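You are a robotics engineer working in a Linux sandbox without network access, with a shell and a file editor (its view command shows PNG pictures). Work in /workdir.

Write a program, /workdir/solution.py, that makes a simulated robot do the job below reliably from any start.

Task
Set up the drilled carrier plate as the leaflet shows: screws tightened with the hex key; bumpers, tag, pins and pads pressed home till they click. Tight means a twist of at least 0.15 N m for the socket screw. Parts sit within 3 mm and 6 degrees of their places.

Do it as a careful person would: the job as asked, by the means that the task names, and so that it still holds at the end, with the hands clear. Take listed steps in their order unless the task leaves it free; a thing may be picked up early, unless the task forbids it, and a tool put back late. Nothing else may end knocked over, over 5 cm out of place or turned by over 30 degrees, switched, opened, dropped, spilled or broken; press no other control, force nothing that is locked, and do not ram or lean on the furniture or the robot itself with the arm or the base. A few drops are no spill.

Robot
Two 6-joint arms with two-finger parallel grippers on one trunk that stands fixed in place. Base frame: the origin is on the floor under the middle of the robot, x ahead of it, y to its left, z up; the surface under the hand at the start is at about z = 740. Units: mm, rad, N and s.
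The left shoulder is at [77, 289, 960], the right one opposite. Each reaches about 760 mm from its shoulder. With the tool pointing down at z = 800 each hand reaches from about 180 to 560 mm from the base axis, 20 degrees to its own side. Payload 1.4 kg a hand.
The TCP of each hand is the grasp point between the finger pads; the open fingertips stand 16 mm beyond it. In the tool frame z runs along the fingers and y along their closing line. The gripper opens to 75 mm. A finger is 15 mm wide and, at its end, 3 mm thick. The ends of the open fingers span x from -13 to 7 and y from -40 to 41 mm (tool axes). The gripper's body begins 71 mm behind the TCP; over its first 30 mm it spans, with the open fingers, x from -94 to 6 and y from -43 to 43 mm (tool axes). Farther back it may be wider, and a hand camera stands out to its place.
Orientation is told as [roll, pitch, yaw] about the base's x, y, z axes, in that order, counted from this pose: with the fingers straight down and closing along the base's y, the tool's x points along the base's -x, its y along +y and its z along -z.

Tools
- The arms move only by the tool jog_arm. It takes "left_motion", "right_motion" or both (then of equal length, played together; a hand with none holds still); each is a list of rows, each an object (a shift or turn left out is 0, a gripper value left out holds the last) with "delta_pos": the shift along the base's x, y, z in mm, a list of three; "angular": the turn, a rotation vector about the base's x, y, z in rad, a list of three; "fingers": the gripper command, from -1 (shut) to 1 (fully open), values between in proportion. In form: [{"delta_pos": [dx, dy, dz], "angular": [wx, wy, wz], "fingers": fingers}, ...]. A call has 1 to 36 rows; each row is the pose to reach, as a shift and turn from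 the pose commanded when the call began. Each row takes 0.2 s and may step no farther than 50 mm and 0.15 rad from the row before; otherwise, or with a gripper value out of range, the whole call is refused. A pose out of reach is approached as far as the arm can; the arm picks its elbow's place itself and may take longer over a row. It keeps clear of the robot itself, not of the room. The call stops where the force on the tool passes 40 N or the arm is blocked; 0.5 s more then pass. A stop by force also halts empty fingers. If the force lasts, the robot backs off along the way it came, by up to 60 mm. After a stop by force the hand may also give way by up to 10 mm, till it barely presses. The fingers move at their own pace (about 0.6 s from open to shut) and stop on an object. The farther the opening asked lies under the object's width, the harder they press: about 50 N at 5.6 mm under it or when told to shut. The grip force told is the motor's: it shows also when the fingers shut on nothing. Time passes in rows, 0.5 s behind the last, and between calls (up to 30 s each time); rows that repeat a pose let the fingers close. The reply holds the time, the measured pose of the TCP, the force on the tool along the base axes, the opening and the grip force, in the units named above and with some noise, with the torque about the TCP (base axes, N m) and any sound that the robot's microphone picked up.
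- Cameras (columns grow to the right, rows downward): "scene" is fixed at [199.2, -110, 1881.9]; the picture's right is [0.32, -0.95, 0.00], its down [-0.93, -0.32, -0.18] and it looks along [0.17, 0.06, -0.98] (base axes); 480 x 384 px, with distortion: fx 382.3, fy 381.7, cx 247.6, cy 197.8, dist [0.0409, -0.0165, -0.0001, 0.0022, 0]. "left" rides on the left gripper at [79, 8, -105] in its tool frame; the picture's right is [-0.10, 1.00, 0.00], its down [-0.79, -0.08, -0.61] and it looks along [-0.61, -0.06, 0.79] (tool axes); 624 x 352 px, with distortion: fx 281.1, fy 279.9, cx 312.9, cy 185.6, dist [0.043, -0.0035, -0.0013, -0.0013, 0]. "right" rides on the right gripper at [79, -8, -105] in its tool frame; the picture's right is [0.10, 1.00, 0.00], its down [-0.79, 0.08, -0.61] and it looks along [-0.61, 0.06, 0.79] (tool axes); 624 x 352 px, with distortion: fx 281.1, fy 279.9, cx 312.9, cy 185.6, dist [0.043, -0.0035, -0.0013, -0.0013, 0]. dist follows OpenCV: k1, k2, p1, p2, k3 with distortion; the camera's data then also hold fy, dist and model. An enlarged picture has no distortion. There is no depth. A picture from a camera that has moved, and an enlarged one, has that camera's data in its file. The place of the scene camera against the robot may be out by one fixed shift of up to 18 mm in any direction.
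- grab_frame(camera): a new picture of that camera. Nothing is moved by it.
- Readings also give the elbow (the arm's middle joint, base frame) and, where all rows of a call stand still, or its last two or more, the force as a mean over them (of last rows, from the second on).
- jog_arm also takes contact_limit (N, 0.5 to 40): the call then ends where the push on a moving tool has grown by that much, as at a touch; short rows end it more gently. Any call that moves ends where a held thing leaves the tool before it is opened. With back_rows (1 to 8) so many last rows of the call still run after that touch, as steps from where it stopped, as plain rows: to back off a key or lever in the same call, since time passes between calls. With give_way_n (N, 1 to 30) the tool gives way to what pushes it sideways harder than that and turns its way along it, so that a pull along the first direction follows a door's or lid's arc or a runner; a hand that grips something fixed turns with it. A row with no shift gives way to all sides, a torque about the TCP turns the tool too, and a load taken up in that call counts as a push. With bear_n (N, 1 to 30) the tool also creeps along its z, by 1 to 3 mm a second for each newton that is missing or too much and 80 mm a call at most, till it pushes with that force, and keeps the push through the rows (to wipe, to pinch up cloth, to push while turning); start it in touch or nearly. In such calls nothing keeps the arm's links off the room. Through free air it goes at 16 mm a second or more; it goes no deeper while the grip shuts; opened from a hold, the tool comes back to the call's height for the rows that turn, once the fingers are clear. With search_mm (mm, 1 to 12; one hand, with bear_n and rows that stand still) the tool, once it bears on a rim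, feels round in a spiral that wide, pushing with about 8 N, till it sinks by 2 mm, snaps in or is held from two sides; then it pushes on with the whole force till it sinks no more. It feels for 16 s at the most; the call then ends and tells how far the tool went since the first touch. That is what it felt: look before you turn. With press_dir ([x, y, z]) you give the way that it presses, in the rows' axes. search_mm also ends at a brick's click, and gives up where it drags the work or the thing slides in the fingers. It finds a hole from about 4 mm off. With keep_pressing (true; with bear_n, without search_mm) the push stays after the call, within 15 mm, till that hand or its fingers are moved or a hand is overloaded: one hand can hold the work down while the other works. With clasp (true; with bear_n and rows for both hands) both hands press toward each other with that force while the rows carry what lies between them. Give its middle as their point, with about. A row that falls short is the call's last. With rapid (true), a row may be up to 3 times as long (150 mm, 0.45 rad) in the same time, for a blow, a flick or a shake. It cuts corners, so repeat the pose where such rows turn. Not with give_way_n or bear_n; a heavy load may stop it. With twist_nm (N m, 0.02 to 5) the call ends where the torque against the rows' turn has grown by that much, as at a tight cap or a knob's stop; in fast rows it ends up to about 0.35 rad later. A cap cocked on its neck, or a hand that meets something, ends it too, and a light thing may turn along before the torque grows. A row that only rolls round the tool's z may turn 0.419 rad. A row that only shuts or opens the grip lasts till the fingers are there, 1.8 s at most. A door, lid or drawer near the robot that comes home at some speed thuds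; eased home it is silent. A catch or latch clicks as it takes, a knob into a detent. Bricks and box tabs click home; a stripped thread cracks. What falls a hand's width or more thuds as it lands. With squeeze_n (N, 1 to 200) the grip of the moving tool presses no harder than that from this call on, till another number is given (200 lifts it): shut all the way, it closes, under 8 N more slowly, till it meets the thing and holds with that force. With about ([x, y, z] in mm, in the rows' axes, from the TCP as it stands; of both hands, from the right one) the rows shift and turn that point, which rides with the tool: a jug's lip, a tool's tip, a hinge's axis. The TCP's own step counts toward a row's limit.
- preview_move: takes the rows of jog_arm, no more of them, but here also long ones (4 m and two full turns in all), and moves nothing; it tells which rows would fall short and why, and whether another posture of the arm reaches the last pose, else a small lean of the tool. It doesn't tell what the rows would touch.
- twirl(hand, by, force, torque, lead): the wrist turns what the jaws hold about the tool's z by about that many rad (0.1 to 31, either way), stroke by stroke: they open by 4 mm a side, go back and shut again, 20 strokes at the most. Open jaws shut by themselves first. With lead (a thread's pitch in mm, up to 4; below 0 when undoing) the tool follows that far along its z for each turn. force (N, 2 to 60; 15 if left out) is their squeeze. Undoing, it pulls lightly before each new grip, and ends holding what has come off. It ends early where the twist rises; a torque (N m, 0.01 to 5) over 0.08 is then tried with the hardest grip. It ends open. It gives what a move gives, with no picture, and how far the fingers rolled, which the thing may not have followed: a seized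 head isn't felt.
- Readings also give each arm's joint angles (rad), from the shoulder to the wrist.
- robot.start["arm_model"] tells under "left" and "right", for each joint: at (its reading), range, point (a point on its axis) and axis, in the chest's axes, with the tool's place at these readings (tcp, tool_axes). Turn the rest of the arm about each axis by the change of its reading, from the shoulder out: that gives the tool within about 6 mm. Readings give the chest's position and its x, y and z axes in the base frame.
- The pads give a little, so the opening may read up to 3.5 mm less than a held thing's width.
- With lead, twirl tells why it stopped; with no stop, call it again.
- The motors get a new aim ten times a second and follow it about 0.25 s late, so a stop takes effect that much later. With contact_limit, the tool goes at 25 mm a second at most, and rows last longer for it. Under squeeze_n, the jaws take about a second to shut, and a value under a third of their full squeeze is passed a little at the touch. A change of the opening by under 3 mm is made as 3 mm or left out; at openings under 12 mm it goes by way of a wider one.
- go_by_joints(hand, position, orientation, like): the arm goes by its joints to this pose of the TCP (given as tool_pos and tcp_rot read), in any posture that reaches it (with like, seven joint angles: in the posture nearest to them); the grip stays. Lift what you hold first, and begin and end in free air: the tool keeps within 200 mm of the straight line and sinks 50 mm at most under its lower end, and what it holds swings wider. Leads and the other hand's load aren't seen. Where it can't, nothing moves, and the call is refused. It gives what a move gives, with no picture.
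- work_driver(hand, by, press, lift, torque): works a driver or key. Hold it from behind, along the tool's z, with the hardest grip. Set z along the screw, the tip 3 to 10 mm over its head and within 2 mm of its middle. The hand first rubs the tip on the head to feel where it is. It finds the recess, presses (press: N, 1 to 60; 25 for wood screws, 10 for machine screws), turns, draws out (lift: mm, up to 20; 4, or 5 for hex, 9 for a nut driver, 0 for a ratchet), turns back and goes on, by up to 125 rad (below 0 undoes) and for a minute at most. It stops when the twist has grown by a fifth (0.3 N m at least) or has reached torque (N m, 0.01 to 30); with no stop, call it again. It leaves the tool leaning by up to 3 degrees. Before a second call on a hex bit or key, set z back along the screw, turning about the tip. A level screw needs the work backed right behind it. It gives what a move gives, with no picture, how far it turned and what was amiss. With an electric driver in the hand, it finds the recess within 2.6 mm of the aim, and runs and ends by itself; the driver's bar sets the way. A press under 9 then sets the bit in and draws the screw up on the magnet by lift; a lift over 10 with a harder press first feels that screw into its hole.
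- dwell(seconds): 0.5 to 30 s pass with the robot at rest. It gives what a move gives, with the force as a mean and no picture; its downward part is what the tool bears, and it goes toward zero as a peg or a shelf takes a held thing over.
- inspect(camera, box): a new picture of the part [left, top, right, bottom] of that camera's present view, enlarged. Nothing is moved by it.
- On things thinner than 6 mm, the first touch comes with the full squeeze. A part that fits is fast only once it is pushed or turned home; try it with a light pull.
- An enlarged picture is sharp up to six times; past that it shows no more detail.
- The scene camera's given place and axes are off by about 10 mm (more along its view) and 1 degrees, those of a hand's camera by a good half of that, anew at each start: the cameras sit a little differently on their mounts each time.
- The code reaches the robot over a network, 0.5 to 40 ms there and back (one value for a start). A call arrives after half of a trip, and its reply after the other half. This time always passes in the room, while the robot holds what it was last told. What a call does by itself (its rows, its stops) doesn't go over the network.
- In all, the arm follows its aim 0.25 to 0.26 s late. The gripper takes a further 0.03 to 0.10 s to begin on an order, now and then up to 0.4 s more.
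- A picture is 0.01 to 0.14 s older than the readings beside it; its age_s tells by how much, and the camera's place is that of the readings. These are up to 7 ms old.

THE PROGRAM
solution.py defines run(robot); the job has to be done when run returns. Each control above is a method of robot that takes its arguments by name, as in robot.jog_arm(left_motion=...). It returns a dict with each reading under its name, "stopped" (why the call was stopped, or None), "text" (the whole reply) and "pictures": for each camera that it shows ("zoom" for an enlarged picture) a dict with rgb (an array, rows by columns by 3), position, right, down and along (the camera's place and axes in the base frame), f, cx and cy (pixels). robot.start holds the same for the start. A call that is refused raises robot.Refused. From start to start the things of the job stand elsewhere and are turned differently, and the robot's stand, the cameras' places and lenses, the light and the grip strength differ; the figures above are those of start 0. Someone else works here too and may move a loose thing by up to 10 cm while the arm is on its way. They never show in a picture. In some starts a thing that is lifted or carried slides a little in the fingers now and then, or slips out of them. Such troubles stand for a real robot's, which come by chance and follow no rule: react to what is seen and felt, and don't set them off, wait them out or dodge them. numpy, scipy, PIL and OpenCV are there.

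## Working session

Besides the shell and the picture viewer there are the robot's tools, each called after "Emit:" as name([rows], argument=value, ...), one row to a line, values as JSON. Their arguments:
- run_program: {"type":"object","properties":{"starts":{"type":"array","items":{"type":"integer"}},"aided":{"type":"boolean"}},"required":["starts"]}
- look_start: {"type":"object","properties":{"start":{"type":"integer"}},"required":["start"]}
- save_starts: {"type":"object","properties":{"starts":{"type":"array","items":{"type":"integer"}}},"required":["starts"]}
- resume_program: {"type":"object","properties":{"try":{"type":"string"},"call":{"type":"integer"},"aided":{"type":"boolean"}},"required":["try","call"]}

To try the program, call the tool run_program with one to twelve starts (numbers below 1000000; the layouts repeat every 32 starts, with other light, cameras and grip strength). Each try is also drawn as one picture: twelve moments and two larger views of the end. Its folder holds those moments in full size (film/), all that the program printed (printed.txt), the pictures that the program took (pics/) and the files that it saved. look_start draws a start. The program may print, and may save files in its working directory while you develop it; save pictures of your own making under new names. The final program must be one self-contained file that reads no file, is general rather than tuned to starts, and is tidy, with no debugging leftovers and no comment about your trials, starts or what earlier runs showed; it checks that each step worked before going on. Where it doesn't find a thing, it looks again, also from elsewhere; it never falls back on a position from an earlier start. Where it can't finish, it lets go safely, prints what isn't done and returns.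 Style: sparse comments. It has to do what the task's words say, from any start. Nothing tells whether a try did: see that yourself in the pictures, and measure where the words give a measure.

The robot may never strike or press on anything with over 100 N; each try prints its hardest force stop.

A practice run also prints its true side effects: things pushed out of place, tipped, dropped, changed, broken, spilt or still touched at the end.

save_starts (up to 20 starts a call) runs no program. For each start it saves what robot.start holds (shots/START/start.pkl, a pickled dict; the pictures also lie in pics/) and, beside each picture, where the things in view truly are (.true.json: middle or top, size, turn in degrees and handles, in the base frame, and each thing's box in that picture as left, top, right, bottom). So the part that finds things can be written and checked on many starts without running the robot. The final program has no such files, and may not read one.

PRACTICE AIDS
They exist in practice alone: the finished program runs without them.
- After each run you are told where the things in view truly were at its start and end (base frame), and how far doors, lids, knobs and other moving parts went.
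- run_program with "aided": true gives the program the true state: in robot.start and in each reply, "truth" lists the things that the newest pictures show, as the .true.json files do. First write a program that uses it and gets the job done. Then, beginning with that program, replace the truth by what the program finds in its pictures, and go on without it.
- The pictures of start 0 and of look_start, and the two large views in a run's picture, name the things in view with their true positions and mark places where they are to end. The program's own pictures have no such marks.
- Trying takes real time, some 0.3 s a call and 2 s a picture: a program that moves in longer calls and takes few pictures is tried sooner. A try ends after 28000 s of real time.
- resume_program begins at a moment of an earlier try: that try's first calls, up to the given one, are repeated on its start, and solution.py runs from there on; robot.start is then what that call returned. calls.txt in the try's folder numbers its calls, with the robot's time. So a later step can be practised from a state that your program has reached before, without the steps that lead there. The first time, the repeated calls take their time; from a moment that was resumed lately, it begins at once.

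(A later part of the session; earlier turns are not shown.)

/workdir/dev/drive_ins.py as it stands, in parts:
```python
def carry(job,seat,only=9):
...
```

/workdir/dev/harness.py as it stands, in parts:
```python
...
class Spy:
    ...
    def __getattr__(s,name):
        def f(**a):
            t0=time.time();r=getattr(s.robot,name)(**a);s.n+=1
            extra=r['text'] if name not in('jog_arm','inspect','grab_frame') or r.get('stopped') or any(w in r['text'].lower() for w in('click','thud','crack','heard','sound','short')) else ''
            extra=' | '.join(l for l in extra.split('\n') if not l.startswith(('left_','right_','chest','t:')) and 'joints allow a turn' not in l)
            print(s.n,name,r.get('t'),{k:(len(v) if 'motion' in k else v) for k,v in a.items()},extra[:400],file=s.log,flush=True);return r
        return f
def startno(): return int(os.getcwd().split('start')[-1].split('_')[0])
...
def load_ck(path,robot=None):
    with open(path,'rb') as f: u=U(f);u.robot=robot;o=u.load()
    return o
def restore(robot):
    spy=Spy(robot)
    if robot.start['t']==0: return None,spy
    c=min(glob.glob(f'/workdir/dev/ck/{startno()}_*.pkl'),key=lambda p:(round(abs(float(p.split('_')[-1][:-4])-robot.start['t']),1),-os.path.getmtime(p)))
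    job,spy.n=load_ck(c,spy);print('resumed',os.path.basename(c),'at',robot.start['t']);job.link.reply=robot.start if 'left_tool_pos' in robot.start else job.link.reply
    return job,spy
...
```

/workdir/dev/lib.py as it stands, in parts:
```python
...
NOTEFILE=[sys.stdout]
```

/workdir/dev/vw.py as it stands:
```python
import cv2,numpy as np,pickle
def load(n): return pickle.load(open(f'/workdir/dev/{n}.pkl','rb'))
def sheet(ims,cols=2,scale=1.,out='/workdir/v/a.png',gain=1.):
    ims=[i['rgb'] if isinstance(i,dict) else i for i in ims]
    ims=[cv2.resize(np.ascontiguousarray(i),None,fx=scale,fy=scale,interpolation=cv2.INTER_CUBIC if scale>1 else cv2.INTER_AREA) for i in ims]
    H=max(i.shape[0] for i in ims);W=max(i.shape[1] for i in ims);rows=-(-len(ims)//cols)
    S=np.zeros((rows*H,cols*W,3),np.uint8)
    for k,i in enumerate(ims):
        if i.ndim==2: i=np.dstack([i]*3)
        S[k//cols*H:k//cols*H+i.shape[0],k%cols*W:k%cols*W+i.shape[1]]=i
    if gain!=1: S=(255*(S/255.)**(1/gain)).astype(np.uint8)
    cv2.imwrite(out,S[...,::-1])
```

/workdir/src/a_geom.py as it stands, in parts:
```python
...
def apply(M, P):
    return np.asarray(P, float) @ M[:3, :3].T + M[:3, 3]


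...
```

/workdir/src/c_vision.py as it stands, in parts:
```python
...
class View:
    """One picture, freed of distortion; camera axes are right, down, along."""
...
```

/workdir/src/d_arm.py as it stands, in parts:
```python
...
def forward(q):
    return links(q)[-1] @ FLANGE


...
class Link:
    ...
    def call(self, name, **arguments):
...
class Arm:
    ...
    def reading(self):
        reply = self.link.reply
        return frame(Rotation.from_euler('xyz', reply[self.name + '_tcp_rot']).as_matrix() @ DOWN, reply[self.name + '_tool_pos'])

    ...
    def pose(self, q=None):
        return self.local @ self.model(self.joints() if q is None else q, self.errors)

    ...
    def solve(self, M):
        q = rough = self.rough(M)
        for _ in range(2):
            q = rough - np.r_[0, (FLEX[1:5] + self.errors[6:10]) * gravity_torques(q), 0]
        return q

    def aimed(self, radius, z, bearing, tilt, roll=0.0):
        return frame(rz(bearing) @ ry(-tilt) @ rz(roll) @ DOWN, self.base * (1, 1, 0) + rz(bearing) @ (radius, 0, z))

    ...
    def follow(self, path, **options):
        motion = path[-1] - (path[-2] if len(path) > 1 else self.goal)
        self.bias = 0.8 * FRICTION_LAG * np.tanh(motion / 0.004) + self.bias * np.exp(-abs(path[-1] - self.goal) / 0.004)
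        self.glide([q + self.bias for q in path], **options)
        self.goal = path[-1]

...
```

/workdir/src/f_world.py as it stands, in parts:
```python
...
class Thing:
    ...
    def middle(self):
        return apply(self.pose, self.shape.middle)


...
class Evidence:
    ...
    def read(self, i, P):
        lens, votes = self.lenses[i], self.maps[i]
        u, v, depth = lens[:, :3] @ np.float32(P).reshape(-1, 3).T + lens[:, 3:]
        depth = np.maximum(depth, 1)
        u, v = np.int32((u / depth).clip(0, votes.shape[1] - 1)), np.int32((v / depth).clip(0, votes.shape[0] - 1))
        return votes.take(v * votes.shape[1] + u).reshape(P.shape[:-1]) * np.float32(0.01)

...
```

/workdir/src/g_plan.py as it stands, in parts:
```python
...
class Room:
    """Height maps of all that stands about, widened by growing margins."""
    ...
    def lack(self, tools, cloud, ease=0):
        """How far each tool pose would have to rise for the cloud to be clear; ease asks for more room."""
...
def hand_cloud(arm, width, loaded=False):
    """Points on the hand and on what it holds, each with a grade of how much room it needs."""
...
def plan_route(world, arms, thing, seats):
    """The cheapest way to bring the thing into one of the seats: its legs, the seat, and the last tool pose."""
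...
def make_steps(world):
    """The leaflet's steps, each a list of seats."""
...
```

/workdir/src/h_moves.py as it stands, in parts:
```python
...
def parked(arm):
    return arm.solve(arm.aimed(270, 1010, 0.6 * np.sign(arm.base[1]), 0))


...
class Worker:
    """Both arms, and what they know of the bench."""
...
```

```bash
cd /workdir; cat src/b_shapes.py | sed -n 1,284p | awk 'NR<=20 || NR>=100'
```

```text
# ---------------------------------------------------------------- shapes

def planes(points):
    eq = ConvexHull(points).equations
    return eq[np.unique(eq.round(3), axis=0, return_index=True)[1]]


def prism(outline, z0, z1):
    return np.array([(x, y, z) for x, y in outline for z in (z0, z1)], float)


def box(x0, x1, y0, y1, z0, z1):
    return prism([(x0, y0), (x1, y0), (x1, y1), (x0, y1)], z0, z1)


class Shape:
    """A rigid thing: convex solids for hiding and collisions, sampled edges for fitting to pictures."""

    def __init__(self):
    def hides(self, eye, P, grow):
        """Which points are hidden from the eye by this shape, grown by so much."""
        d = P - eye
        t = np.clip((self.middle - eye) @ d.T / (d * d).sum(1), 0, 1)
        near = np.flatnonzero(norm(eye + t[:, None] * d - self.middle, axis=1) < self.radius + 2 * abs(grow))
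        hidden = np.zeros(len(P), bool)
        if len(near):
            for eq in self.solids:
                slope = d[near] @ eq[:, :3].T
                cross = (grow - eq[:, :3] @ eye - eq[:, 3]) / np.where(abs(slope) < 1e-9, 1e-9, slope)
                enter = np.where(slope < -1e-9, cross, 0).max(1)
                leave = np.where(slope >= -1e-9, cross, 1).min(1)
                hidden[near] |= (enter > 0.12) & (enter < np.minimum(leave, 1))
        return hidden

    def distance(self, P):
        return np.min([(P @ eq[:, :3].T + eq[:, 3]).max(-1) for eq in self.solids], axis=0)

    def surface(self, gap):
        """The corners, and points about so far apart on the faces."""
        found = []
        for points in self.hulls:
            for corners in points[ConvexHull(points).simplices]:
                n = int(2 * np.ptp(corners, axis=0).max() / gap) + 1
                found.append(np.array([(i, j, n - i - j) for i in range(n + 1) for j in range(n + 1 - i)]) @ corners / n)
        found = np.vstack(found)
        found = found[self.distance(found) > -0.5]
        return np.vstack([*self.hulls, found[np.unique(found // gap, axis=0, return_index=True)[1]]])

    def skin(self):
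        """Patches of the surface: their middles, and their normals scaled by their areas."""
        rng, found = np.random.default_rng(0), []
        hulls = [ConvexHull(points) for points in self.hulls]
        total = sum(hull.area for hull in hulls)
        for hull in hulls:
            for corners, plane in zip(hull.points[hull.simplices], hull.equations):
                area = norm(np.cross(corners[1] - corners[0], corners[2] - corners[0])) / 2
                n = int(12000 * area / total) + 1
                found.append(np.c_[rng.dirichlet((1, 1, 1), n) @ corners, np.tile(plane[:3] * area / n, (n, 1))])
        found = np.vstack(found)
        found = found[self.distance(found[:, :3] + 1.2 * unit(found[:, 3:])) > 0]
        cells = np.c_[np.floor(found[:, :3] / np.sqrt(total / 110)), np.round(1.2 * unit(found[:, 3:]))]
        patch = np.unique(cells, axis=0, return_inverse=True)[1].ravel()
        size = norm(found[:, 3:], axis=1)
        sums = np.stack([np.bincount(patch, column) for column in (*found[:, :3].T * size, *found[:, 3:].T, size)], 1)
        sums = np.float32(sums[sums[:, 6] > total / 1500])
        return sums[:, :3] / sums[:, 6:], sums[:, 3:6]


LETTERS = (
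    "74,79.5 74,82 62,86.3 62,84.3 65,83.3 65,78.2 62,77.1 62,75.1;72.3,80.8 66.5,78.8 66.5,82.7;"
    "74,5.6 62,5.6 62,-.8 62.8,-3.7 65.2,-5 67.2,-4.2 68.2,-2.3 69.3,-3.7 71.2,-4.2 73.2,-3.2 74,-.6;"
    "67.6,-.8 67,-2.3 65.6,-2.9 64.3,-2.5 63.5,-1.2 63.5,3.5 67.6,3.5;"
    "72.6,-.5 72.1,-1.7 70.9,-2.2 69.6,-1.8 69,-.6 69,3.5 72.6,3.5;"
    "73.5,-76.9 72,-75.1 69.9,-74.3 66.7,-74.2 64.5,-74.9 63,-76.3 61.9,-80.1 62.5,-83 65,-85.3 65.6,-83.6 63.5,-81.3 "
    "64,-77.8 66.3,-76.3 69.8,-76.3 71.4,-77 72.6,-79 72.5,-81.6 70.8,-83.4 71.4,-85.2 73.5,-83.1 74.2,-80;"
    "-61.5,85.6 -73.6,85.6 -73.6,80.5 -72.3,77.1 -70.8,75.9 -68.3,75 -65.5,75.1 -62.7,77 -61.5,81;"
    "-62.9,83.6 -62.9,80.7 -64.2,78 -67.4,77 -70.7,78 -72.1,81 -72.1,83.6;"
    "-60.9,-30.8 -73.9,-30.8 -73.9,-41.1 -72.3,-41.1 -72.3,-32.9 -68,-32.9 -68,-40.2 -66.5,-40.2 -66.5,-32.9 "
    "-62.4,-32.9 -62.4,-40.8 -60.9,-40.8;"
    "-60.8,-75.2 -74,-75.2 -74,-77.5 -69,-77.5 -69,-84.8 -67.3,-84.8 -67.3,-77.5 -62.4,-77.5 -62.4,-85 -60.8,-85")

# The plate's frame: the middle of its top, x away from the red stripe, y to the left.
HOLES = {'A': (48, 80, 6.8), 'B': (48, 0, 6.8), 'C': (48, -80, 6.8), 'D': (-48, 80, 6.8), 'E': (-48, -36, 6.8),
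         'F': (-48, -80, 6.8), 'thin': (4, 40, 5.8), 'thick': (4, -40, 7.8), 'tag': (-52, 26, 4.8),
         'left': (0, 129, 4.9), 'right': (0, -129, 4.9)}
STUDS = [(x, y) for x in (70, -70) for y in (134, -134)]
DOWELS = [(x, y) for x in (17, -17) for y in (136, -136)]
STRIPE = np.array([(-78, -100), (-78, 100), (-86, 100), (-86, -100)], float)
PLATE_HEIGHT = 28.0


def make_plate():
    plate = Shape().add_solid(box(-88, 88, -152, 152, -PLATE_HEIGHT, 0))
    rim = box(-87.5, 87.5, -151.5, 151.5, 0, 0)[::2]
    for a, b in zip(rim, np.roll(rim, -1, 0)):
        plate.add_line(a, b, EZ, EZ, 5, 0.4)
    plate.add_mark(STRIPE, 0, 3, dark=1)
    for outline in LETTERS.split(';'):
        plate.add_mark(np.array([p.split(',') for p in outline.split()], float), 0, 2.2, dark=1)
    for x, y, r in HOLES.values():
        plate.add_ring(x, y, 0, r, weight=0.6)
    for x, y in STUDS:
        plate.add_lathe([(4.8, 0), (4.8, 12), (3.8, 13)], x, y)
    for x, y in DOWELS:
        plate.add_lathe([(3, 0), (3, 10), (2.1, 11)], x, y)
    return plate


PLATE = make_plate()


def make_part(profile, *rings):
    part = Shape().add_lathe(profile)
    for z, r, weight, dark in rings:
        part.add_ring(0, 0, z, r, weight=weight, dark=dark)
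    return part


def make_post(h):
    return make_part([(5, 0), (5.9, 1), (5.9, 14.5), (10, 14.5), (10, h - 9), (9, h - 8), (4, h - 8), (3.9, h)])


def make_pin(stub, body, nose):
    return make_part([(stub - 1, 0), (stub, 1.2), (stub, 14.5), (body, 14.5), (body, 54), (body - 1, 55), (nose, 55),
                      (nose, 80), (0.47 * nose, 90)])


def make_guide():
    corners = [(x, side * y, z) for side in (1, -1) for x, y, z in
               ((-21, 25, 1), (-20, 24, 0), (-21, 25, 5), (-9, 24, 18), (-9 - 12 / 13, 25, 17), (20, 24, 18), (20, 25, 17),
                (21, 24, 17), (21, 24, 1), (20, 25, 1), (20, 24, 0))]
    return Shape().add_block(corners).add_bore(5, 0, 18, 4.4).add_bore(12, 17, 18, 3.2).add_bore(12, -17, 18, 3.2)


@functools.lru_cache(200)
def make_hand(width):
    """The left gripper in its tool frame at this opening; its edges are the fingers' outline as the hand camera sees it."""
    hand = Shape()
    for side in (1, -1):
        def at(*points):
            return [(x, side * (y + width / 2), z) for x, y, z in points]
        for a, b, gap in (((5.5, 3.35, 13), (6.6, 7.8, -13.75), 1), ((6.6, 7.8, -13.75), (5.1, 20.75, -40), 2),
                          ((5, 1.2, 16.5), (5, 2.2, 16.5), 0.15)):
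            hand.add_line(*at(a, b), EX, EX, gap, dark=-side)
        for a, b, gap in (((-6.2, 0, 15), (4.7, 0.15, 16), 1), ((-31, 0.3, -15), (-6.2, 0, 15), 2)):
            hand.add_line(*at(a, b), -side * EY, -side * EY, gap, dark=-side)
        knee = [(7, 0, -14), (7, 8, -14), (-32, 0, -14), (-32, 8, -14)]
        hand.add_solid(at((6, 0, 16), (6, 3, 16), (-6.5, 0, 16), (-6.5, 3, 16), *knee))
        hand.add_solid(at(*knee, (7, 0, -62), (7, 31, -55), (7, 31, -71), (7, 0, -71), (-92, 0, -71), (-92, 31, -71),
                          (-88, 0, -48), (-88, 24, -48)))
    hand.add_solid(box(-95, 7, -44, 44, -92, -66))
    hand.add_solid(prism(circle(-44, 0, 38, 10), -215, -92))
    hand.add_solid(box(-11, 11, -11, 11, -11, 11) @ ry(-0.657).T + (88.5, 10, -118.5))
    hand.add_solid(np.vstack([box(-10, -10, -5, 5, -131, -121), box(85, 85, 5, 15, -124, -114)]))
    return hand


def make_rack():
    rack = Shape().add_block(box(-78, 78, -80, 80, 0, 20), 4)
    for x, y, r in RACK_HOLES:
        rack.add_ring(x, y, 20, r, dark=1)
    return rack


def make_block():
    block = Shape().add_block(box(-34.5, 34.5, -44.5, 44.5, 0, 39))
    block.add_ring(0, 0, 39.5, 5, dark=1)
    return block


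def make_key():
    return make_part([(3.2, 0), (3.2, KEY_LENGTH - 18)]).add_block(box(-8, 8, -34.7, 34.7, KEY_LENGTH - 18, KEY_LENGTH))


class Kind:
    """A sort of thing. Rests are the tilts in which it can lie; stub is how deep it can stand in a hole."""

    def __init__(self, name, colour, count, shape, rests=(0,), stub=0, round=True):
        self.name, self.colour, self.count, self.shape, self.painted = name, colour, count, shape, shape
        self.rests, self.stub, self.round = np.radians(rests), stub, round
        self.corners = np.vstack(shape.hulls)
        self.height = self.corners[:, 2].max()


RACK_HOLES = [(x, y, r) for x, r in ((-52.3, 4.5), (0, 7), (52.3, 6.8)) for y in (-54.2, 0, 54.2)]
KEY_LENGTH = 98.0
LEAFLET = Kind('leaflet', 'pale', 1, Shape().add_block([(x, y, z) for y in (-212, 212) for x, z in ((-90, 0), (90, 0), (48, 258))], 8), round=False)
TRAY = Kind('tray', 'pale', 1, Shape().add_block(box(-70.7, 70.7, -120.5, 120.5, 0, 9), 5), round=False)
RACK = Kind('rack', 'blue', 1, make_rack(), round=False)
BLOCK = Kind('key block', 'black', 1, make_block(), round=False)
KEY = Kind('hex key', 'red', 1, make_key(), (0, 86), 32, round=False)
KEY.painted = Shape().add_solid(KEY.shape.hulls[-1])
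GUIDE = Kind('end guide', 'orange', 2, make_guide(), (0, 90, 180), round=False)
SCREW = Kind('screw', 'black', 2, make_part([(3.2, 0), (3.9, 0.8), (3.9, 25), (6.5, 25), (6.5, 32.2), (5.8, 33)]), (83, 180))
TAG = Kind('tag', 'brass', 1, make_part([(3, 0), (4, 1), (4, 10), (14, 10), (14, 21), (12, 23)], (23, 8, 1, 1), (23, 6, 1, -1)),
           (0, 42, 90, 180), 10)
BUMPER = Kind('bumper', 'black', 4, make_part([(14, 0), (14, 18)], (18, 6.2, 0.5, 0), (17, 5.1, 0.7, 1)), (0, 90))
THIN_PIN = Kind('thin pin', 'steel', 1, make_pin(5, 10, 6), (0, 90), 13)
THICK_PIN = Kind('thick pin', 'steel', 1, make_pin(7, 12, 8), (0, 90), 13)
SHORT_POST = Kind('gold post', 'brass', 2, make_post(53), (0, 90), 13)
TALL_POST = Kind('black post', 'black', 2, make_post(73), (0, 90), 13)
PAD = Kind('pad', 'green', 4, make_part([(12, 0), (12, 13.5), (11, 14.5)]), (0, 90))
PARTS = (GUIDE, SCREW, TAG, BUMPER, THIN_PIN, THICK_PIN, SHORT_POST, TALL_POST, PAD)
```

```bash
cd /workdir; tail -25 runs/018_start0/log.txt | cut -c1-420; tail -5 runs/018_start0/calls.txt | cut -c1-600; ls runs/018_start0/film
```

```text
129 inspect None {'camera': 'right', 'box': [234, 111, 386, 196]} 
held end guide 0.62 233 [-0.17  0.01  0.13 -0.01  0.12 -0.01]
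plate 0.6 490 [ 0.95 -0.37  0.39 -0.01 -0.1  -0.  ]
seated [ 0.28 -0.27 -0.06]
130 jog_arm 249.4 {'right_motion': 3} 
push 0 [-0.38  0.6  -0.63] [-0.11 -0.08] F [ 0.4 -0.3  0.1] 49.4
131 jog_arm 250.4 {'right_motion': 1, 'squeeze_n': 200} 
132 jog_arm 252.4 {'right_motion': 6} 
133 inspect None {'camera': 'right', 'box': [211, 66, 401, 173]} 
===== left end guide [('right', False, 50, 0), ('left', False, 50, 15)] lean 15.0 2.47 t 252.4
134 jog_arm 260.3 {'right_motion': 22} 
135 inspect None {'camera': 'right', 'box': [178, 37, 443, 187]} 
examine end guide 0.69 0.9 289 [-1.37  0.07  3.31]
136 jog_arm 261.4 {'right_motion': 2} 
137 inspect None {'camera': 'right', 'box': [190, 59, 428, 194]} 
examine end guide 0.7 0.9 289 [0.18 0.04 0.24]
138 jog_arm 263.1 {'right_motion': 5} 
139 jog_arm 264.0 {'right_motion': 2} 
miss [-0.36  0.37 -0.46 -0.25 -0.05 -0.22]
140 jog_arm 265.5 {'right_motion': 1, 'squeeze_n': 200} 
closed 49.4 50 50.1 [0.96 0.07 1.41 0.07 0.24 0.23]
141 jog_arm 267.2 {'right_motion': 6} 
142 inspect None {'camera': 'right', 'box': [185, 61, 443, 207]} 
held end guide 0.7 254 [-0.5   0.37 -1.21  0.35 -1.05 -0.5 ]
143 jog_arm 271.2 {'right_motion': 20} stops so far: 1, the hardest at 40 N | stopped in row 16 (right hand): the force on the tool passed its limit at 40 N (the readings are from after the stop); the commanded pose is now the measured one
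139 264.0 s jog_arm
140 265.5 s jog_arm
141 267.2 s jog_arm
142 267.2 s inspect
143 271.2 s jog_arm
00_0s.png
01_12s.png
02_30s.png
03_44s.png
04_55s.png
05_75s.png
06_88s.png
07_134s.png
08_176s.png
09_207s.png
10_247s.png
11_271s.png
```

View /workdir/runs/018_start0/film/11_271s.png

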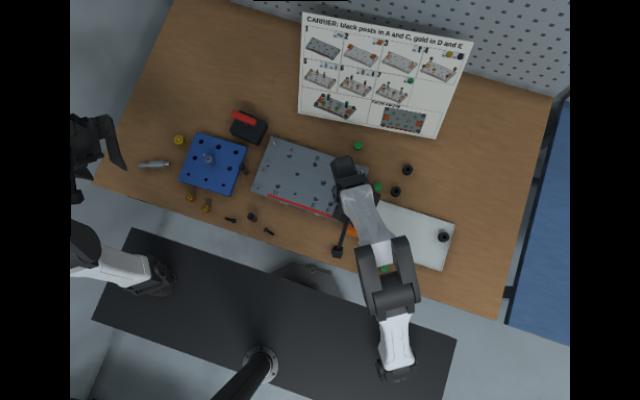

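```bash
cd /workdir; ls dev/ck; cat dev/lib.py | head -62; sed -n 1,242p src/f_world.py | grep -n "def \|^class "
```

```text
0_215.9.pkl
0_252.4.pkl
8_185.2.pkl
import glob,os,pickle,time,json,sys
for _f in sorted(glob.glob('/workdir/src/*.py')): exec(compile(open(_f).read(),_f,'exec'))
from vw import sheet,load
np.set_printoptions(precision=2,suppress=True,linewidth=200)
def draw(view,C,items,scale=2,blockers=(),im=None,crop=None):
    if im is None: im=cv2.resize((255*(view.rgb/255.)**.7).astype('u1'),None,fx=scale,fy=scale,interpolation=cv2.INTER_CUBIC)
    for it in items:
        sh,M=it[:2];col=it[2] if len(it)>2 else (255,0,255)
        rows=visible_edges(sh,M,view,C,blockers)
        for u in (view.project(apply(inv(C)@M,rows[:,:3]))+.5)*scale-.5: cv2.circle(im,(int(u[0]*16),int(u[1]*16)),12,col,-1,cv2.LINE_AA,4)
    return im
def readtool(r,h): return frame(Rotation.from_euler('xyz',r[h+'_tcp_rot']).as_matrix()@DOWN,r[h+'_tool_pos'])
class FakeRobot:
    class Refused(Exception): pass
    def __init__(s,n): s.start=pickle.load(open(f'/workdir/shots/{n%32}/start.pkl','rb'))
def load_survey(n,drop=(0,9,10,19)):
    d=pickle.load(open(f'/workdir/dev/sv/{n}.pkl','rb'));link=Link(FakeRobot(n));arms=[Arm(link,h) for h in BASES];views=[]
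    for a in arms: a.eye,a.mount=d['eye'][a.name]
    for i,v in enumerate(d['views']):
        if i in drop: continue
        T=v['told'];w=View(dict(rgb=v['rgb'],f=v['f'][0],fy=v['f'][1],cx=v['c'][0]+.5,cy=v['c'][1]+.5,dist=v['dist'],right=T[:3,0],down=T[:3,1],along=T[:3,2],position=T[:3,3]));w.joints,w.tag,w.name=v['joints'],v['tag'],v['name'];w.arm=arms[v['name']=='right'];w.hand=make_hand(75.);w.arm.place(w);views.append(w)
    if "errors" in d and len(d["errors"][0])==len(ERROR_DOUBT):
        for a,e in zip(arms,d['errors']): a.errors=e
        for w in views: w.arm.place(w)
    return arms,views,d
def truth(n):
    T=[]
    for c in ('scene','left','right'):
        for t in json.load(open(f'/workdir/shots/{n%32}/pics/000_{c}.true.json'))['things']:
            if not any(u['name']==t['name'] and u['centre']==t['centre'] for u in T): T.append(t)
    return T
LAYOUTS=[n for n in range(32) if os.path.exists(f'/workdir/dev/sv/{n}.pkl')]
def ortho(views,plate,z,x0,x1,y0,y1,res,grid=50):
    X,Y=np.meshgrid(np.arange(x1,x0,-1/res),np.arange(y1,y0,-1/res),indexing='ij')
    P=apply(plate,np.stack([X,Y,0*X+z-768],-1));out=np.zeros((*X.shape,3),'u1');best=np.zeros(X.shape)
    for v in views:
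        Q=apply(inv(v.pose),P);uv=v.project(Q);m=np.zeros(v.size[::-1],'u1')
        for h in v.hand.hulls[:5]: cv2.fillConvexPoly(m,cv2.convexHull(v.project(apply(inv(v.pose)@v.tool,h)).astype('i4')),1)
        m=cv2.dilate(m,np.ones((9,9),'u1'))
        d=P-v.pose[:3,3];w=(-d[...,2]/norm(d,axis=-1))*(Q[...,2]>20)*v.inside(uv,2)*(1-cv2.remap(m,uv.astype('f4'),None,cv2.INTER_NEAREST))
        k=w>best;best[k]=w[k];out[k]=cv2.remap(v.rgb,uv.astype('f4'),None,cv2.INTER_CUBIC)[k]
    for g in range(-1000,1000,grid):
        L=14 if g%(2*grid)==0 else 6
        cv2.line(out,(0,int((x1-g)*res)),(L,int((x1-g)*res)),(255,255,0));cv2.line(out,(int((y1-g)*res),0),(int((y1-g)*res),L),(255,255,0))
        if L>6:
            cv2.putText(out,str(g),(16,int((x1-g)*res)+4),0,.4,(255,255,0));cv2.putText(out,str(g),(int((y1-g)*res)-12,26),0,.4,(255,255,0))
    return out
TRUE={'end guide':GUIDE,'socket screw':SCREW,'round data tag':TAG,'corner bumper':BUMPER,'thin locating pin':THIN_PIN,'thick locating pin':THICK_PIN,'short rest post':SHORT_POST,'tall rest post':TALL_POST,'rest pad':PAD}
def gauge(plate): return plate@inv(shift(*(plate[:2,3]/50).round()*50,768))
def mask_of(v,items,solid=None):
    m=np.zeros(v.size[::-1],'u1')
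    for sh,M in items:
        for h in sh.hulls[:solid]:
            P=apply(inv(v.pose)@M,h)
            if P[:,2].min()>5: cv2.fillConvexPoly(m,cv2.convexHull((v.project(P).clip(-3000,3000)*8).astype('i4')),1,8,3)
    return m
VIEWS=[]
def note(*a):
    if a[0]=='view':
        v=a[1];v.info=a[2:];v.local=v.arm.local;VIEWS.append(v)
    else: print(*[np.round(x,2) if isinstance(x,(float,np.ndarray)) else x for x in a],file=NOTEFILE[0],flush=True)
NOTEFILE=[sys.stdout]
4:class Thing:
5:    def __init__(self, kind, pose, fill=1.0, edges=1.0):
9:    def middle(self):
13:def placed(kind, x):
19:def pose_of(kind, x):
24:class Guess:
25:    def __init__(self, kind, chosen, gain, area, x):
29:class Evidence:
32:    def __init__(self, world, views, colour, known):
45:    def read(self, i, P):
52:    def mean(self, P):
56:    def rate(self, kind, x, chosen):
69:    def near(self, point, most=9):
74:    def search(self, kind, x, spread, chosen, rounds=6, count=50):
87:    def explain(self, thing):
92:class World:
95:    def __init__(self, plate, views):
107:    def grid(self, step):
111:    def all(self, *kinds):
114:    def floor(self, P):
121:    def over_hole(self, kind, point):
125:    def blind(self, view, colour, known):
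137:    def blockers(self, *without):
143:    def refine(self, kind, pose, views, doubt, free=False):
150:    def find_fixture(self, views, kind):
164:    def guesses(self, evidence, kind, seed):
181:    def judge(self, evidence, guesses):
192:    def detect(self, views, kinds, known, around=None, reach=np.inf):
203:        def wanted(kind):
206:        def accept(guess, least):
227:    def coverage(self, view, P):
235:    def missing(self):
238:    def find_missing(self, views, kinds=(KEY, *PARTS)):
```

```bash
cd /workdir; python3 - <<'E'
import re
s=open('dev/harness.py').read()
s=s.replace("""            print(s.n,name,""","""            if r.get('stopped'): print('STOPTEXT',r['text'],file=s.log)
            print(s.n,name,""")
open('dev/harness.py','w').write(s)
E
cat > dev/drive.py <<'E'
exec(open('/workdir/dev/drive_ins.py').read().split('def run(robot)')[0])
def run(robot):
    job,spy=restore(robot)
    job.__class__=Fitter
    W=job.world;steps=make_steps(W)
    old=Arm.play
    def play(self,joints,width=None,**o):
        if len(joints)>10:
            for q in joints: print('row',np.round(self.pose(q)[:3,3]),np.round(forward(q)[:3,3]+self.base),np.round(q,2),file=NOTEFILE[0])
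        try: old(self,joints,width,**o)
        finally: print('now',np.round(self.pose()[:3,3]),np.round(self.reading()[:3,3]),np.round(self.motors,2),file=NOTEFILE[0])
    Arm.play=play
    try: carry(job,steps[0][0])
    except Trouble as e: print(e)
    print('done')
E
```

```text
(no output)
```

Emit:
resume_program(try="018_start0", call=133)

```text
start 0: the program ran to its end; ended at 292 s after 25 calls; force stops 0; side effects: setup guide0 is still touched; picture: runs/019_start0/film.png
truly, at the start (base frame, mm): tall rest post middle [414.0, 237.0, 776.0], turned -124.0 degrees; tall rest post middle [291.0, 165.0, 776.0], turned 169.0 degrees; short rest post middle [289.0, 355.0, 766.0], turned 116.0 degrees; short rest post middle [275.0, 302.0, 766.0], turned -35.0 degrees; end guide middle [464.0, -449.0, 749.0], turned -19.0 degrees; end guide middle [655.0, -388.0, 749.0], turned 153.0 degrees; rest pad middle [597.0, -49.0, 747.0], turned 4.0 degrees; rest pad middle [496.0, -141.0, 747.0], turned 92.0 degrees; rest pad middle [340.0, -182.0, 755.0], turned 68.0 degrees; rest pad middle [280.0, -227.0, 747.0], turned -113.0 degrees; thin locating pin middle [407.0, 338.0, 792.0], turned -89.0 degrees; thick locating pin middle [350.0, 500.0, 752.0], turned 113.0 degrees; round data tag middle [442.0, 457.0, 751.0], turned 156.0 degrees; corner bumper middle [413.0, -359.0, 757.0], turned 11.0 degrees; corner bumper middle [498.0, -195.0, 749.0], turned 140.0 degrees; corner bumper middle [572.0, -209.0, 749.0], turned -111.0 degrees
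truly, at the end (base frame, mm): tall rest post middle [414.0, 237.0, 776.0], turned -124.0 degrees; tall rest post middle [291.0, 165.0, 776.0], turned 169.0 degrees; short rest post middle [289.0, 355.0, 766.0], turned 116.0 degrees; short rest post middle [275.0, 302.0, 766.0], turned -35.0 degrees; end guide middle [262.0, 5.0, 768.0], turned 1.0 degrees; end guide middle [448.0, -73.0, 777.0], turned -91.0 degrees; rest pad middle [597.0, -49.0, 747.0], turned 4.0 degrees; rest pad middle [496.0, -141.0, 747.0], turned 92.0 degrees; rest pad middle [340.0, -182.0, 755.0], turned 68.0 degrees; rest pad middle [280.0, -227.0, 747.0], turned -113.0 degrees; thin locating pin middle [407.0, 338.0, 792.0], turned -89.0 degrees; thick locating pin middle [350.0, 500.0, 752.0], turned 113.0 degrees; round data tag middle [442.0, 457.0, 751.0], turned 156.0 degrees; corner bumper middle [413.0, -359.0, 757.0], turned 11.0 degrees; corner bumper middle [498.0, -195.0, 749.0], turned 140.0 degrees; corner bumper middle [572.0, -209.0, 749.0], turned -111.0 degrees
resumed 0_252.4.pkl at 252.5
done
```

```bash
cd /workdir; tail -42 runs/019_start0/log.txt | cut -c1-220; head -20 runs/019_start0/log.txt | cut -c1-200
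```

```text
row [ 281. -454. 1012.] [ 287. -450. 1010.] [-0.58  0.18 -0.06 -0.12  0.01  0.06]
row [ 281. -454. 1012.] [ 287. -450. 1010.] [-0.58  0.18 -0.06 -0.12  0.01  0.06]
row [ 281. -454. 1012.] [ 287. -450. 1010.] [-0.58  0.18 -0.06 -0.12  0.01  0.06]
149 jog_arm 281.5 {'right_motion': 18} 
now [ 282. -451. 1010.] [ 287. -448. 1008.] [-0.58  0.17 -0.05 -0.12  0.01  0.06]
row [ 295.  443. 1006.] [ 279.  443. 1004.] [ 0.58  0.2  -0.04 -0.08  0.   -0.  ]
row [318. 421. 993.] [302. 423. 991.] [ 0.49  0.24 -0.04 -0.11 -0.01  0.05]
row [343. 391. 976.] [327. 394. 975.] [ 0.37  0.3  -0.05 -0.15 -0.03  0.11]
row [364. 357. 960.] [347. 362. 959.] [ 0.26  0.36 -0.06 -0.19 -0.04  0.17]
row [379. 321. 943.] [363. 328. 942.] [ 0.15  0.41 -0.06 -0.22 -0.06  0.23]
row [388. 283. 925.] [373. 291. 925.] [ 0.05  0.47 -0.07 -0.26 -0.07  0.29]
row [392. 244. 908.] [378. 254. 908.] [-0.05  0.52 -0.07 -0.29 -0.08  0.34]
row [391. 205. 890.] [378. 216. 891.] [-0.16  0.57 -0.08 -0.32 -0.1   0.4 ]
row [385. 166. 872.] [373. 179. 874.] [-0.26  0.62 -0.08 -0.36 -0.11  0.45]
row [374. 129. 855.] [363. 143. 857.] [-0.35  0.67 -0.09 -0.39 -0.12  0.51]
row [358.  93. 837.] [349. 108. 840.] [-0.45  0.72 -0.09 -0.42 -0.14  0.56]
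row [338.  60. 819.] [330.  76. 822.] [-0.55  0.77 -0.1  -0.46 -0.15  0.61]
row [314.  30. 800.] [308.  46. 805.] [-0.65  0.82 -0.1  -0.49 -0.16  0.67]
row [292.   8. 786.] [287.  24. 790.] [-0.72  0.86 -0.11 -0.51 -0.17  0.71]
row [280.  -3. 779.] [276.  14. 783.] [-0.76  0.88 -0.11 -0.53 -0.18  0.73]
row [280.  -3. 779.] [276.  14. 783.] [-0.76  0.88 -0.11 -0.53 -0.18  0.73]
row [280.  -3. 779.] [276.  14. 783.] [-0.76  0.88 -0.11 -0.53 -0.18  0.73]
150 jog_arm 285.6 {'left_motion': 17} 
now [283.  -1. 781.] [278.  16. 786.] [-0.76  0.87 -0.1  -0.53 -0.17  0.72]
151 inspect None {'camera': 'left', 'box': [190, 86, 412, 212]} 
examine end guide 0.67 0.91 289 [-0.49 -1.    0.22]
152 jog_arm 286.6 {'left_motion': 2} 
now [282.  -1. 781.] [277.  15. 786.] [-0.76  0.87 -0.1  -0.53 -0.17  0.73]
153 inspect None {'camera': 'left', 'box': [200, 94, 401, 207]} 
examine end guide 0.72 0.9 289 [-0.86 -0.69  0.32]
154 jog_arm 288.3 {'left_motion': 5} 
now [280.  -2. 760.] [274.  15. 766.] [-0.76  0.92 -0.1  -0.57 -0.18  0.73]
155 jog_arm 289.3 {'left_motion': 2} 
now [280.  -2. 760.] [274.  14. 765.] [-0.76  0.92 -0.1  -0.57 -0.17  0.73]
miss [-0.35 -0.5  -0.54  0.06 -0.26  0.2 ]
156 jog_arm 290.7 {'left_motion': 1, 'squeeze_n': 200} 
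now [279.  -2. 759.] [273.  14. 764.] [-0.76  0.92 -0.1  -0.57 -0.18  0.73]
closed 49.8 50 50.0 [ 0.81 -0.16  1.46  0.08  0.39 -0.21]
157 jog_arm 292.4 {'left_motion': 6} 
now [277.  -1. 777.] [273.  15. 783.] [-0.76  0.88 -0.11 -0.52 -0.18  0.73]
158 inspect None {'camera': 'left', 'box': [187, 103, 409, 228]} 
held end guide 0.7 269 [-2.08 -0.32 -1.49  0.18 -0.22  0.13]
===== left end guide [('right', False, 50, 0), ('left', False, 50, 15)] lean 15.0 2.47 t 252.5
row [ 446. -104.  822.] [443. -90. 822.] [ 0.39  0.63  0.08 -0.93  0.52  1.17]
row [ 447. -119.  827.] [ 445. -104.  827.] [ 0.37  0.61  0.09 -0.91  0.5   1.13]
row [ 455. -139.  825.] [ 453. -125.  824.] [ 0.32  0.63  0.06 -0.89  0.47  1.07]
row [ 462. -160.  822.] [ 461. -146.  822.] [ 0.28  0.65  0.03 -0.87  0.44  1.01]
row [ 468. -181.  820.] [ 468. -167.  819.] [ 0.24  0.67  0.01 -0.85  0.41  0.94]
row [ 473. -201.  819.] [ 473. -188.  817.] [ 0.19  0.69 -0.02 -0.83  0.38  0.88]
row [ 477. -222.  817.] [ 477. -209.  815.] [ 0.15  0.71 -0.04 -0.81  0.35  0.82]
row [ 480. -243.  815.] [ 481. -230.  813.] [ 0.11  0.72 -0.07 -0.79  0.33  0.75]
row [ 481. -264.  814.] [ 483. -252.  811.] [ 0.06  0.74 -0.1  -0.76  0.3   0.69]
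row [ 482. -285.  812.] [ 484. -273.  809.] [ 0.02  0.76 -0.12 -0.74  0.27  0.63]
row [ 482. -306.  810.] [ 484. -294.  808.] [-0.02  0.78 -0.15 -0.72  0.24  0.56]
row [ 481. -326.  809.] [ 484. -315.  806.] [-0.07  0.8  -0.17 -0.7   0.21  0.5 ]
row [ 479. -347.  808.] [ 482. -336.  804.] [-0.11  0.82 -0.2  -0.68  0.18  0.44]
row [ 477. -367.  806.] [ 480. -357.  803.] [-0.16  0.84 -0.23 -0.66  0.15  0.37]
row [ 473. -387.  805.] [ 476. -377.  801.] [-0.2   0.86 -0.25 -0.64  0.12  0.31]
row [ 468. -407.  803.] [ 472. -397.  800.] [-0.24  0.88 -0.28 -0.62  0.09  0.25]
row [ 463. -427.  802.] [ 466. -418.  798.] [-0.29  0.89 -0.31 -0.6   0.06  0.18]
row [ 457. -447.  800.] [ 460. -438.  797.] [-0.33  0.91 -0.33 -0.58  0.04  0.12]
row [ 459. -459.  791.] [ 462. -450.  788.] [-0.36  0.96 -0.39 -0.57  0.02  0.08]
```

```bash
cd /workdir; grep -n -A24 "^held end guide" runs/019_start0/log.txt | head -50 | cut -c1-160
```

```text
45:held end guide 0.68 269 [-1.1   0.05 -1.49  0.26 -1.2  -0.13]
46-row [ 459. -459.  795.] [ 463. -450.  791.] [-0.36  0.95 -0.38 -0.57  0.02  0.08]
47-row [ 458. -439.  803.] [ 461. -430.  799.] [-0.32  0.9  -0.32 -0.58  0.02  0.05]
48-row [ 464. -405.  803.] [ 467. -396.  799.] [-0.24  0.89 -0.29 -0.6   0.02 -0.  ]
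49-row [ 467. -370.  803.] [ 469. -361.  799.] [-0.16  0.87 -0.26 -0.61  0.02 -0.06]
50-row [ 467. -336.  803.] [ 468. -326.  800.] [-0.08  0.85 -0.22 -0.63  0.02 -0.11]
51-row [ 464. -301.  802.] [ 464. -291.  800.] [-0.01  0.83 -0.19 -0.64  0.03 -0.17]
52-row [ 459. -267.  802.] [ 458. -256.  800.] [ 0.07  0.81 -0.16 -0.66  0.03 -0.22]
53-row [ 450. -233.  802.] [ 448. -223.  800.] [ 0.15  0.79 -0.12 -0.67  0.03 -0.28]
54-row [ 438. -200.  802.] [ 436. -190.  800.] [ 0.23  0.77 -0.09 -0.69  0.03 -0.34]
55-row [ 424. -169.  801.] [ 420. -159.  800.] [ 0.32  0.76 -0.05 -0.71  0.03 -0.4 ]
56-row [ 406. -139.  801.] [ 402. -129.  800.] [ 0.4   0.74 -0.02 -0.72  0.03 -0.45]
57-row [ 386. -110.  800.] [ 381. -101.  800.] [ 0.48  0.72  0.02 -0.74  0.04 -0.51]
58-row [364. -84. 800.] [358. -75. 799.] [ 0.57  0.7   0.06 -0.75  0.04 -0.57]
59-row [339. -60. 799.] [332. -51. 799.] [ 0.65  0.68  0.09 -0.77  0.04 -0.64]
60-row [312. -38. 798.] [305. -30. 799.] [ 0.74  0.66  0.13 -0.79  0.04 -0.7 ]
61-row [283. -19. 798.] [275. -11. 799.] [ 0.83  0.64  0.17 -0.81  0.04 -0.76]
62-row [273.  -5. 788.] [264.   3. 789.] [ 0.87  0.67  0.16 -0.83  0.04 -0.79]
63-row [278.   2. 777.] [269.  10. 778.] [ 0.87  0.72  0.12 -0.84  0.04 -0.79]
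64-row [278.   2. 777.] [269.  10. 778.] [ 0.87  0.72  0.12 -0.84  0.04 -0.79]
65-row [278.   2. 777.] [269.  10. 778.] [ 0.87  0.72  0.12 -0.84  0.04 -0.79]
66-144 jog_arm 271.8 {'right_motion': 20} 
67-now [279.  -3. 778.] [269.   6. 779.] [ 0.87  0.71  0.13 -0.84  0.03 -0.79]
68-145 inspect None {'camera': 'right', 'box': [183, 66, 442, 213]} 
69:held end guide 0.67 269 [-0.01 -0.01  0.02  0.09 -0.28  0.03]
70-146 jog_arm 274.1 {'right_motion': 8} 
71-now [279.  -0. 759.] [269.   8. 759.] [ 0.87  0.76  0.14 -0.9   0.04 -0.79]
72-147 jog_arm 275.1 {'right_motion': 1, 'squeeze_n': 200} 
73-now [277.  -1. 757.] [268.   7. 758.] [ 0.87  0.76  0.14 -0.9   0.04 -0.79]
74-148 jog_arm 276.9 {'right_motion': 6} 
75-now [277.  -1. 771.] [268.   7. 773.] [ 0.87  0.73  0.13 -0.85  0.04 -0.79]
76-row [284.  -4. 787.] [275.   4. 789.] [ 0.85  0.7   0.11 -0.8   0.04 -0.78]
77-row [305. -24. 800.] [297. -16. 801.] [ 0.78  0.67  0.1  -0.77  0.04 -0.73]
78-row [329. -52. 816.] [322. -44. 817.] [ 0.68  0.63  0.09 -0.72  0.04 -0.68]
79-row [349. -83. 832.] [344. -74. 832.] [ 0.58  0.6   0.08 -0.68  0.04 -0.62]
80-row [ 366. -116.  848.] [ 361. -107.  848.] [ 0.49  0.56  0.07 -0.63  0.04 -0.56]
81-row [ 378. -151.  864.] [ 375. -142.  864.] [ 0.39  0.53  0.06 -0.58  0.03 -0.51]
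82-row [ 386. -186.  881.] [ 384. -178.  879.] [ 0.29  0.49  0.05 -0.53  0.03 -0.45]
83-row [ 390. -223.  897.] [ 389. -215.  895.] [ 0.19  0.46  0.03 -0.49  0.03 -0.39]
84-row [ 389. -260.  913.] [ 389. -252.  911.] [ 0.09  0.42  0.02 -0.44  0.03 -0.33]
85-row [ 384. -296.  929.] [ 385. -289.  927.] [-0.01  0.38  0.01 -0.39  0.03 -0.27]
86-row [ 374. -332.  945.] [ 375. -325.  943.] [-0.12  0.34 -0.   -0.34  0.02 -0.21]
87-row [ 359. -365.  961.] [ 361. -359.  959.] [-0.22  0.31 -0.01 -0.29  0.02 -0.15]
88-row [ 339. -397.  977.] [ 343. -391.  975.] [-0.33  0.27 -0.03 -0.24  0.02 -0.08]
89-row [ 315. -425.  993.] [ 320. -420.  991.] [-0.44  0.23 -0.04 -0.18  0.02 -0.02]
90-row [ 293. -445. 1006.] [ 298. -441. 1004.] [-0.54  0.19 -0.05 -0.14  0.01  0.04]
91-row [ 281. -454. 1012.] [ 287. -450. 1010.] [-0.58  0.18 -0.06 -0.12  0.01  0.06]
92-row [ 281. -454. 1012.] [ 287. -450. 1010.] [-0.58  0.18 -0.06 -0.12  0.01  0.06]
93-row [ 281. -454. 1012.] [ 287. -450. 1010.] [-0.58  0.18 -0.06 -0.12  0.01  0.06]
--
```

```bash
cd /workdir/dev; export OMP_NUM_THREADS=1 OPENBLAS_NUM_THREADS=1; cat > t50.py <<'E'
from harness import *
job,_=load_ck('ck/0_252.4.pkl');W=job.world;arm=job.arms[1]
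print(W.plate)
for g in W.all(GUIDE): print(g.middle(),g.home)
g=[g for g in W.all(GUIDE) if not g.home][0]
steps=make_steps(W)
cost,legs,seat,tool=plan_route(W,job.arms,g,[steps[0][0]])
arm.held=g;arm.grip=inv(legs[0].take)@g.pose;arm.local=np.eye(4)
room=Room(W,g);cloud=hand_cloud(arm,50,True)
qs=np.linspace([-0.32,0.9,-0.32,-0.58,0.02,0.05],[0.83,0.64,0.17,-0.81,0.04,-0.76],26)
P=np.array([arm.pose(q) for q in qs])
print(np.c_[P[:,:3,3],room.lack(P,cloud,3),room.lack(P,cloud,0),[apply(M@arm.grip,GUIDE.corners)[:,2].min() for M in P]])
E
python3 t50.py
```

```text
[[  1.     0.03   0.   458.34]
 [ -0.03   1.     0.    39.7 ]
 [  0.     0.     1.   768.  ]
 [  0.     0.     0.     1.  ]]
[455.15 -84.26 777.  ] True
[ 460.55 -460.39  749.03] False
[[ 456.32 -440.27  803.2   -25.12  -41.92  783.12]
 [ 460.36 -419.8   803.12  -25.04  -41.84  783.04]
 [ 463.35 -399.25  803.02  -16.17  -33.02  782.93]
 [ 465.3  -378.7   802.89  -15.97  -32.82  782.8 ]
 [ 466.22 -358.17  802.75  -15.75  -32.61  782.66]
 [ 466.11 -337.74  802.59  -15.52  -32.37  782.49]
 [ 464.99 -317.45  802.4   -15.26  -32.12  782.31]
 [ 462.87 -297.35  802.19  -14.99  -31.85  782.1 ]
 [ 459.75 -277.49  801.97  -14.69  -31.56  781.88]
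 [ 455.67 -257.93  801.72  -14.4   -31.26  781.64]
 [ 450.64 -238.7   801.46  -14.08  -30.94  781.36]
 [ 444.69 -219.86  801.18  -13.71  -30.61  781.07]
 [ 437.84 -201.46  800.88  -13.32  -30.17  780.75]
 [ 430.12 -183.53  800.57  -12.92  -29.78  780.42]
 [ 421.56 -166.11  800.23  -12.5   -29.36  780.08]
 [ 412.19 -149.25  799.89  -12.08  -28.95  779.72]
 [ 402.05 -132.99  799.52    6.22  -28.53  779.34]
 [ 391.17 -117.35  799.15    6.79  -10.01  778.95]
 [ 379.59 -102.38  798.75    7.19   -9.61  778.55]
 [ 367.35  -88.11  798.35    7.61   -9.19  778.13]
 [ 354.49  -74.56  797.93    1.31  -33.86  777.7 ]
 [ 341.05  -61.77  797.5   -15.63  -36.06  777.26]
 [ 327.07  -49.75  797.05  -18.81  -35.61  776.81]
 [ 312.6   -38.54  796.6   -18.34  -35.14  776.34]
 [ 297.69  -28.14  796.13  -17.87  -34.67  775.87]
 [ 282.38  -18.58  795.66  -17.39  -34.19  775.39]]
```

```bash
cd /workdir
cat > dev/drive.py <<'E'
def run(robot):
    spy=Spy(robot);job=Worker(spy);out=[];rng=np.random.default_rng(0)
    for arm in job.arms: arm.follow([parked(arm)],rest=2)
    arm=job.arms[1]
    for i in range(14):
        M=arm.aimed(rng.uniform(280,400),rng.uniform(950,1020),rng.uniform(-.8,.6),rng.uniform(-.2,.6),rng.uniform(-1.5,1.5))
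        arm.follow([arm.solve(M)],rest=2)
        r0=arm.reading();v0=View(spy.grab_frame(camera='right')['pictures']['right']).told
        job.link.call('dwell',seconds=1.0);r1=arm.reading();v1=View(spy.grab_frame(camera='right')['pictures']['right']).told
        job.link.call('dwell',seconds=0.5);r2=arm.reading()
        out.append((r0,v0,r1,v1,r2,np.array(job.link.reply['right_joint angles']),arm.command))
    pickle.dump(out,open(f'/workdir/dev/pairs{startno()}.pkl','wb'))
    print(job.link.reply['right_joint angles'],job.link.reply['right_tool_pos'],job.link.reply['right_tcp_rot'])
E
```

```text
(no output)
```

Emit:
run_program(starts=[0])

```text
start 0: the program ran to its end; ended at 83 s after 72 calls; force stops 0; side effects: none; picture: runs/020_start0/film.png
truly, at the start (base frame, mm): tall rest post middle [414.0, 237.0, 776.0], turned -124.0 degrees; tall rest post middle [291.0, 165.0, 776.0], turned 169.0 degrees; short rest post middle [289.0, 355.0, 766.0], turned 116.0 degrees; short rest post middle [275.0, 302.0, 766.0], turned -35.0 degrees; end guide middle [464.0, -449.0, 749.0], turned -19.0 degrees; end guide middle [655.0, -388.0, 749.0], turned 153.0 degrees; rest pad middle [597.0, -49.0, 747.0], turned 4.0 degrees; rest pad middle [496.0, -141.0, 747.0], turned 92.0 degrees; rest pad middle [340.0, -182.0, 755.0], turned 68.0 degrees; rest pad middle [280.0, -227.0, 747.0], turned -113.0 degrees; thin locating pin middle [407.0, 338.0, 792.0], turned -89.0 degrees; thick locating pin middle [350.0, 500.0, 752.0], turned 113.0 degrees; round data tag middle [442.0, 457.0, 751.0], turned 156.0 degrees; corner bumper middle [413.0, -359.0, 757.0], turned 11.0 degrees; corner bumper middle [498.0, -195.0, 749.0],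 turned 140.0 degrees; corner bumper middle [572.0, -209.0, 749.0], turned -111.0 degrees
truly, at the end (base frame, mm): tall rest post middle [414.0, 237.0, 776.0], turned -124.0 degrees; tall rest post middle [291.0, 165.0, 776.0], turned 169.0 degrees; short rest post middle [289.0, 355.0, 766.0], turned 116.0 degrees; short rest post middle [275.0, 302.0, 766.0], turned -35.0 degrees; end guide middle [464.0, -449.0, 749.0], turned -19.0 degrees; end guide middle [655.0, -388.0, 749.0], turned 153.0 degrees; rest pad middle [597.0, -49.0, 747.0], turned 4.0 degrees; rest pad middle [496.0, -141.0, 747.0], turned 92.0 degrees; rest pad middle [340.0, -182.0, 755.0], turned 68.0 degrees; rest pad middle [280.0, -227.0, 747.0], turned -113.0 degrees; thin locating pin middle [407.0, 338.0, 792.0], turned -89.0 degrees; thick locating pin middle [350.0, 500.0, 752.0], turned 113.0 degrees; round data tag middle [442.0, 457.0, 751.0], turned 156.0 degrees; corner bumper middle [413.0, -359.0, 757.0], turned 11.0 degrees; corner bumper middle [498.0, -195.0, 749.0], turned 140.0 degrees; corner bumper middle [572.0, -209.0, 749.0], turned -111.0 degrees
[0.361, 0.236, 0.0, 1.464, 1.223, 1.693, 0.609] [385.4, -172.1, 1000.5] [0.028, -0.249, -0.265]
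```

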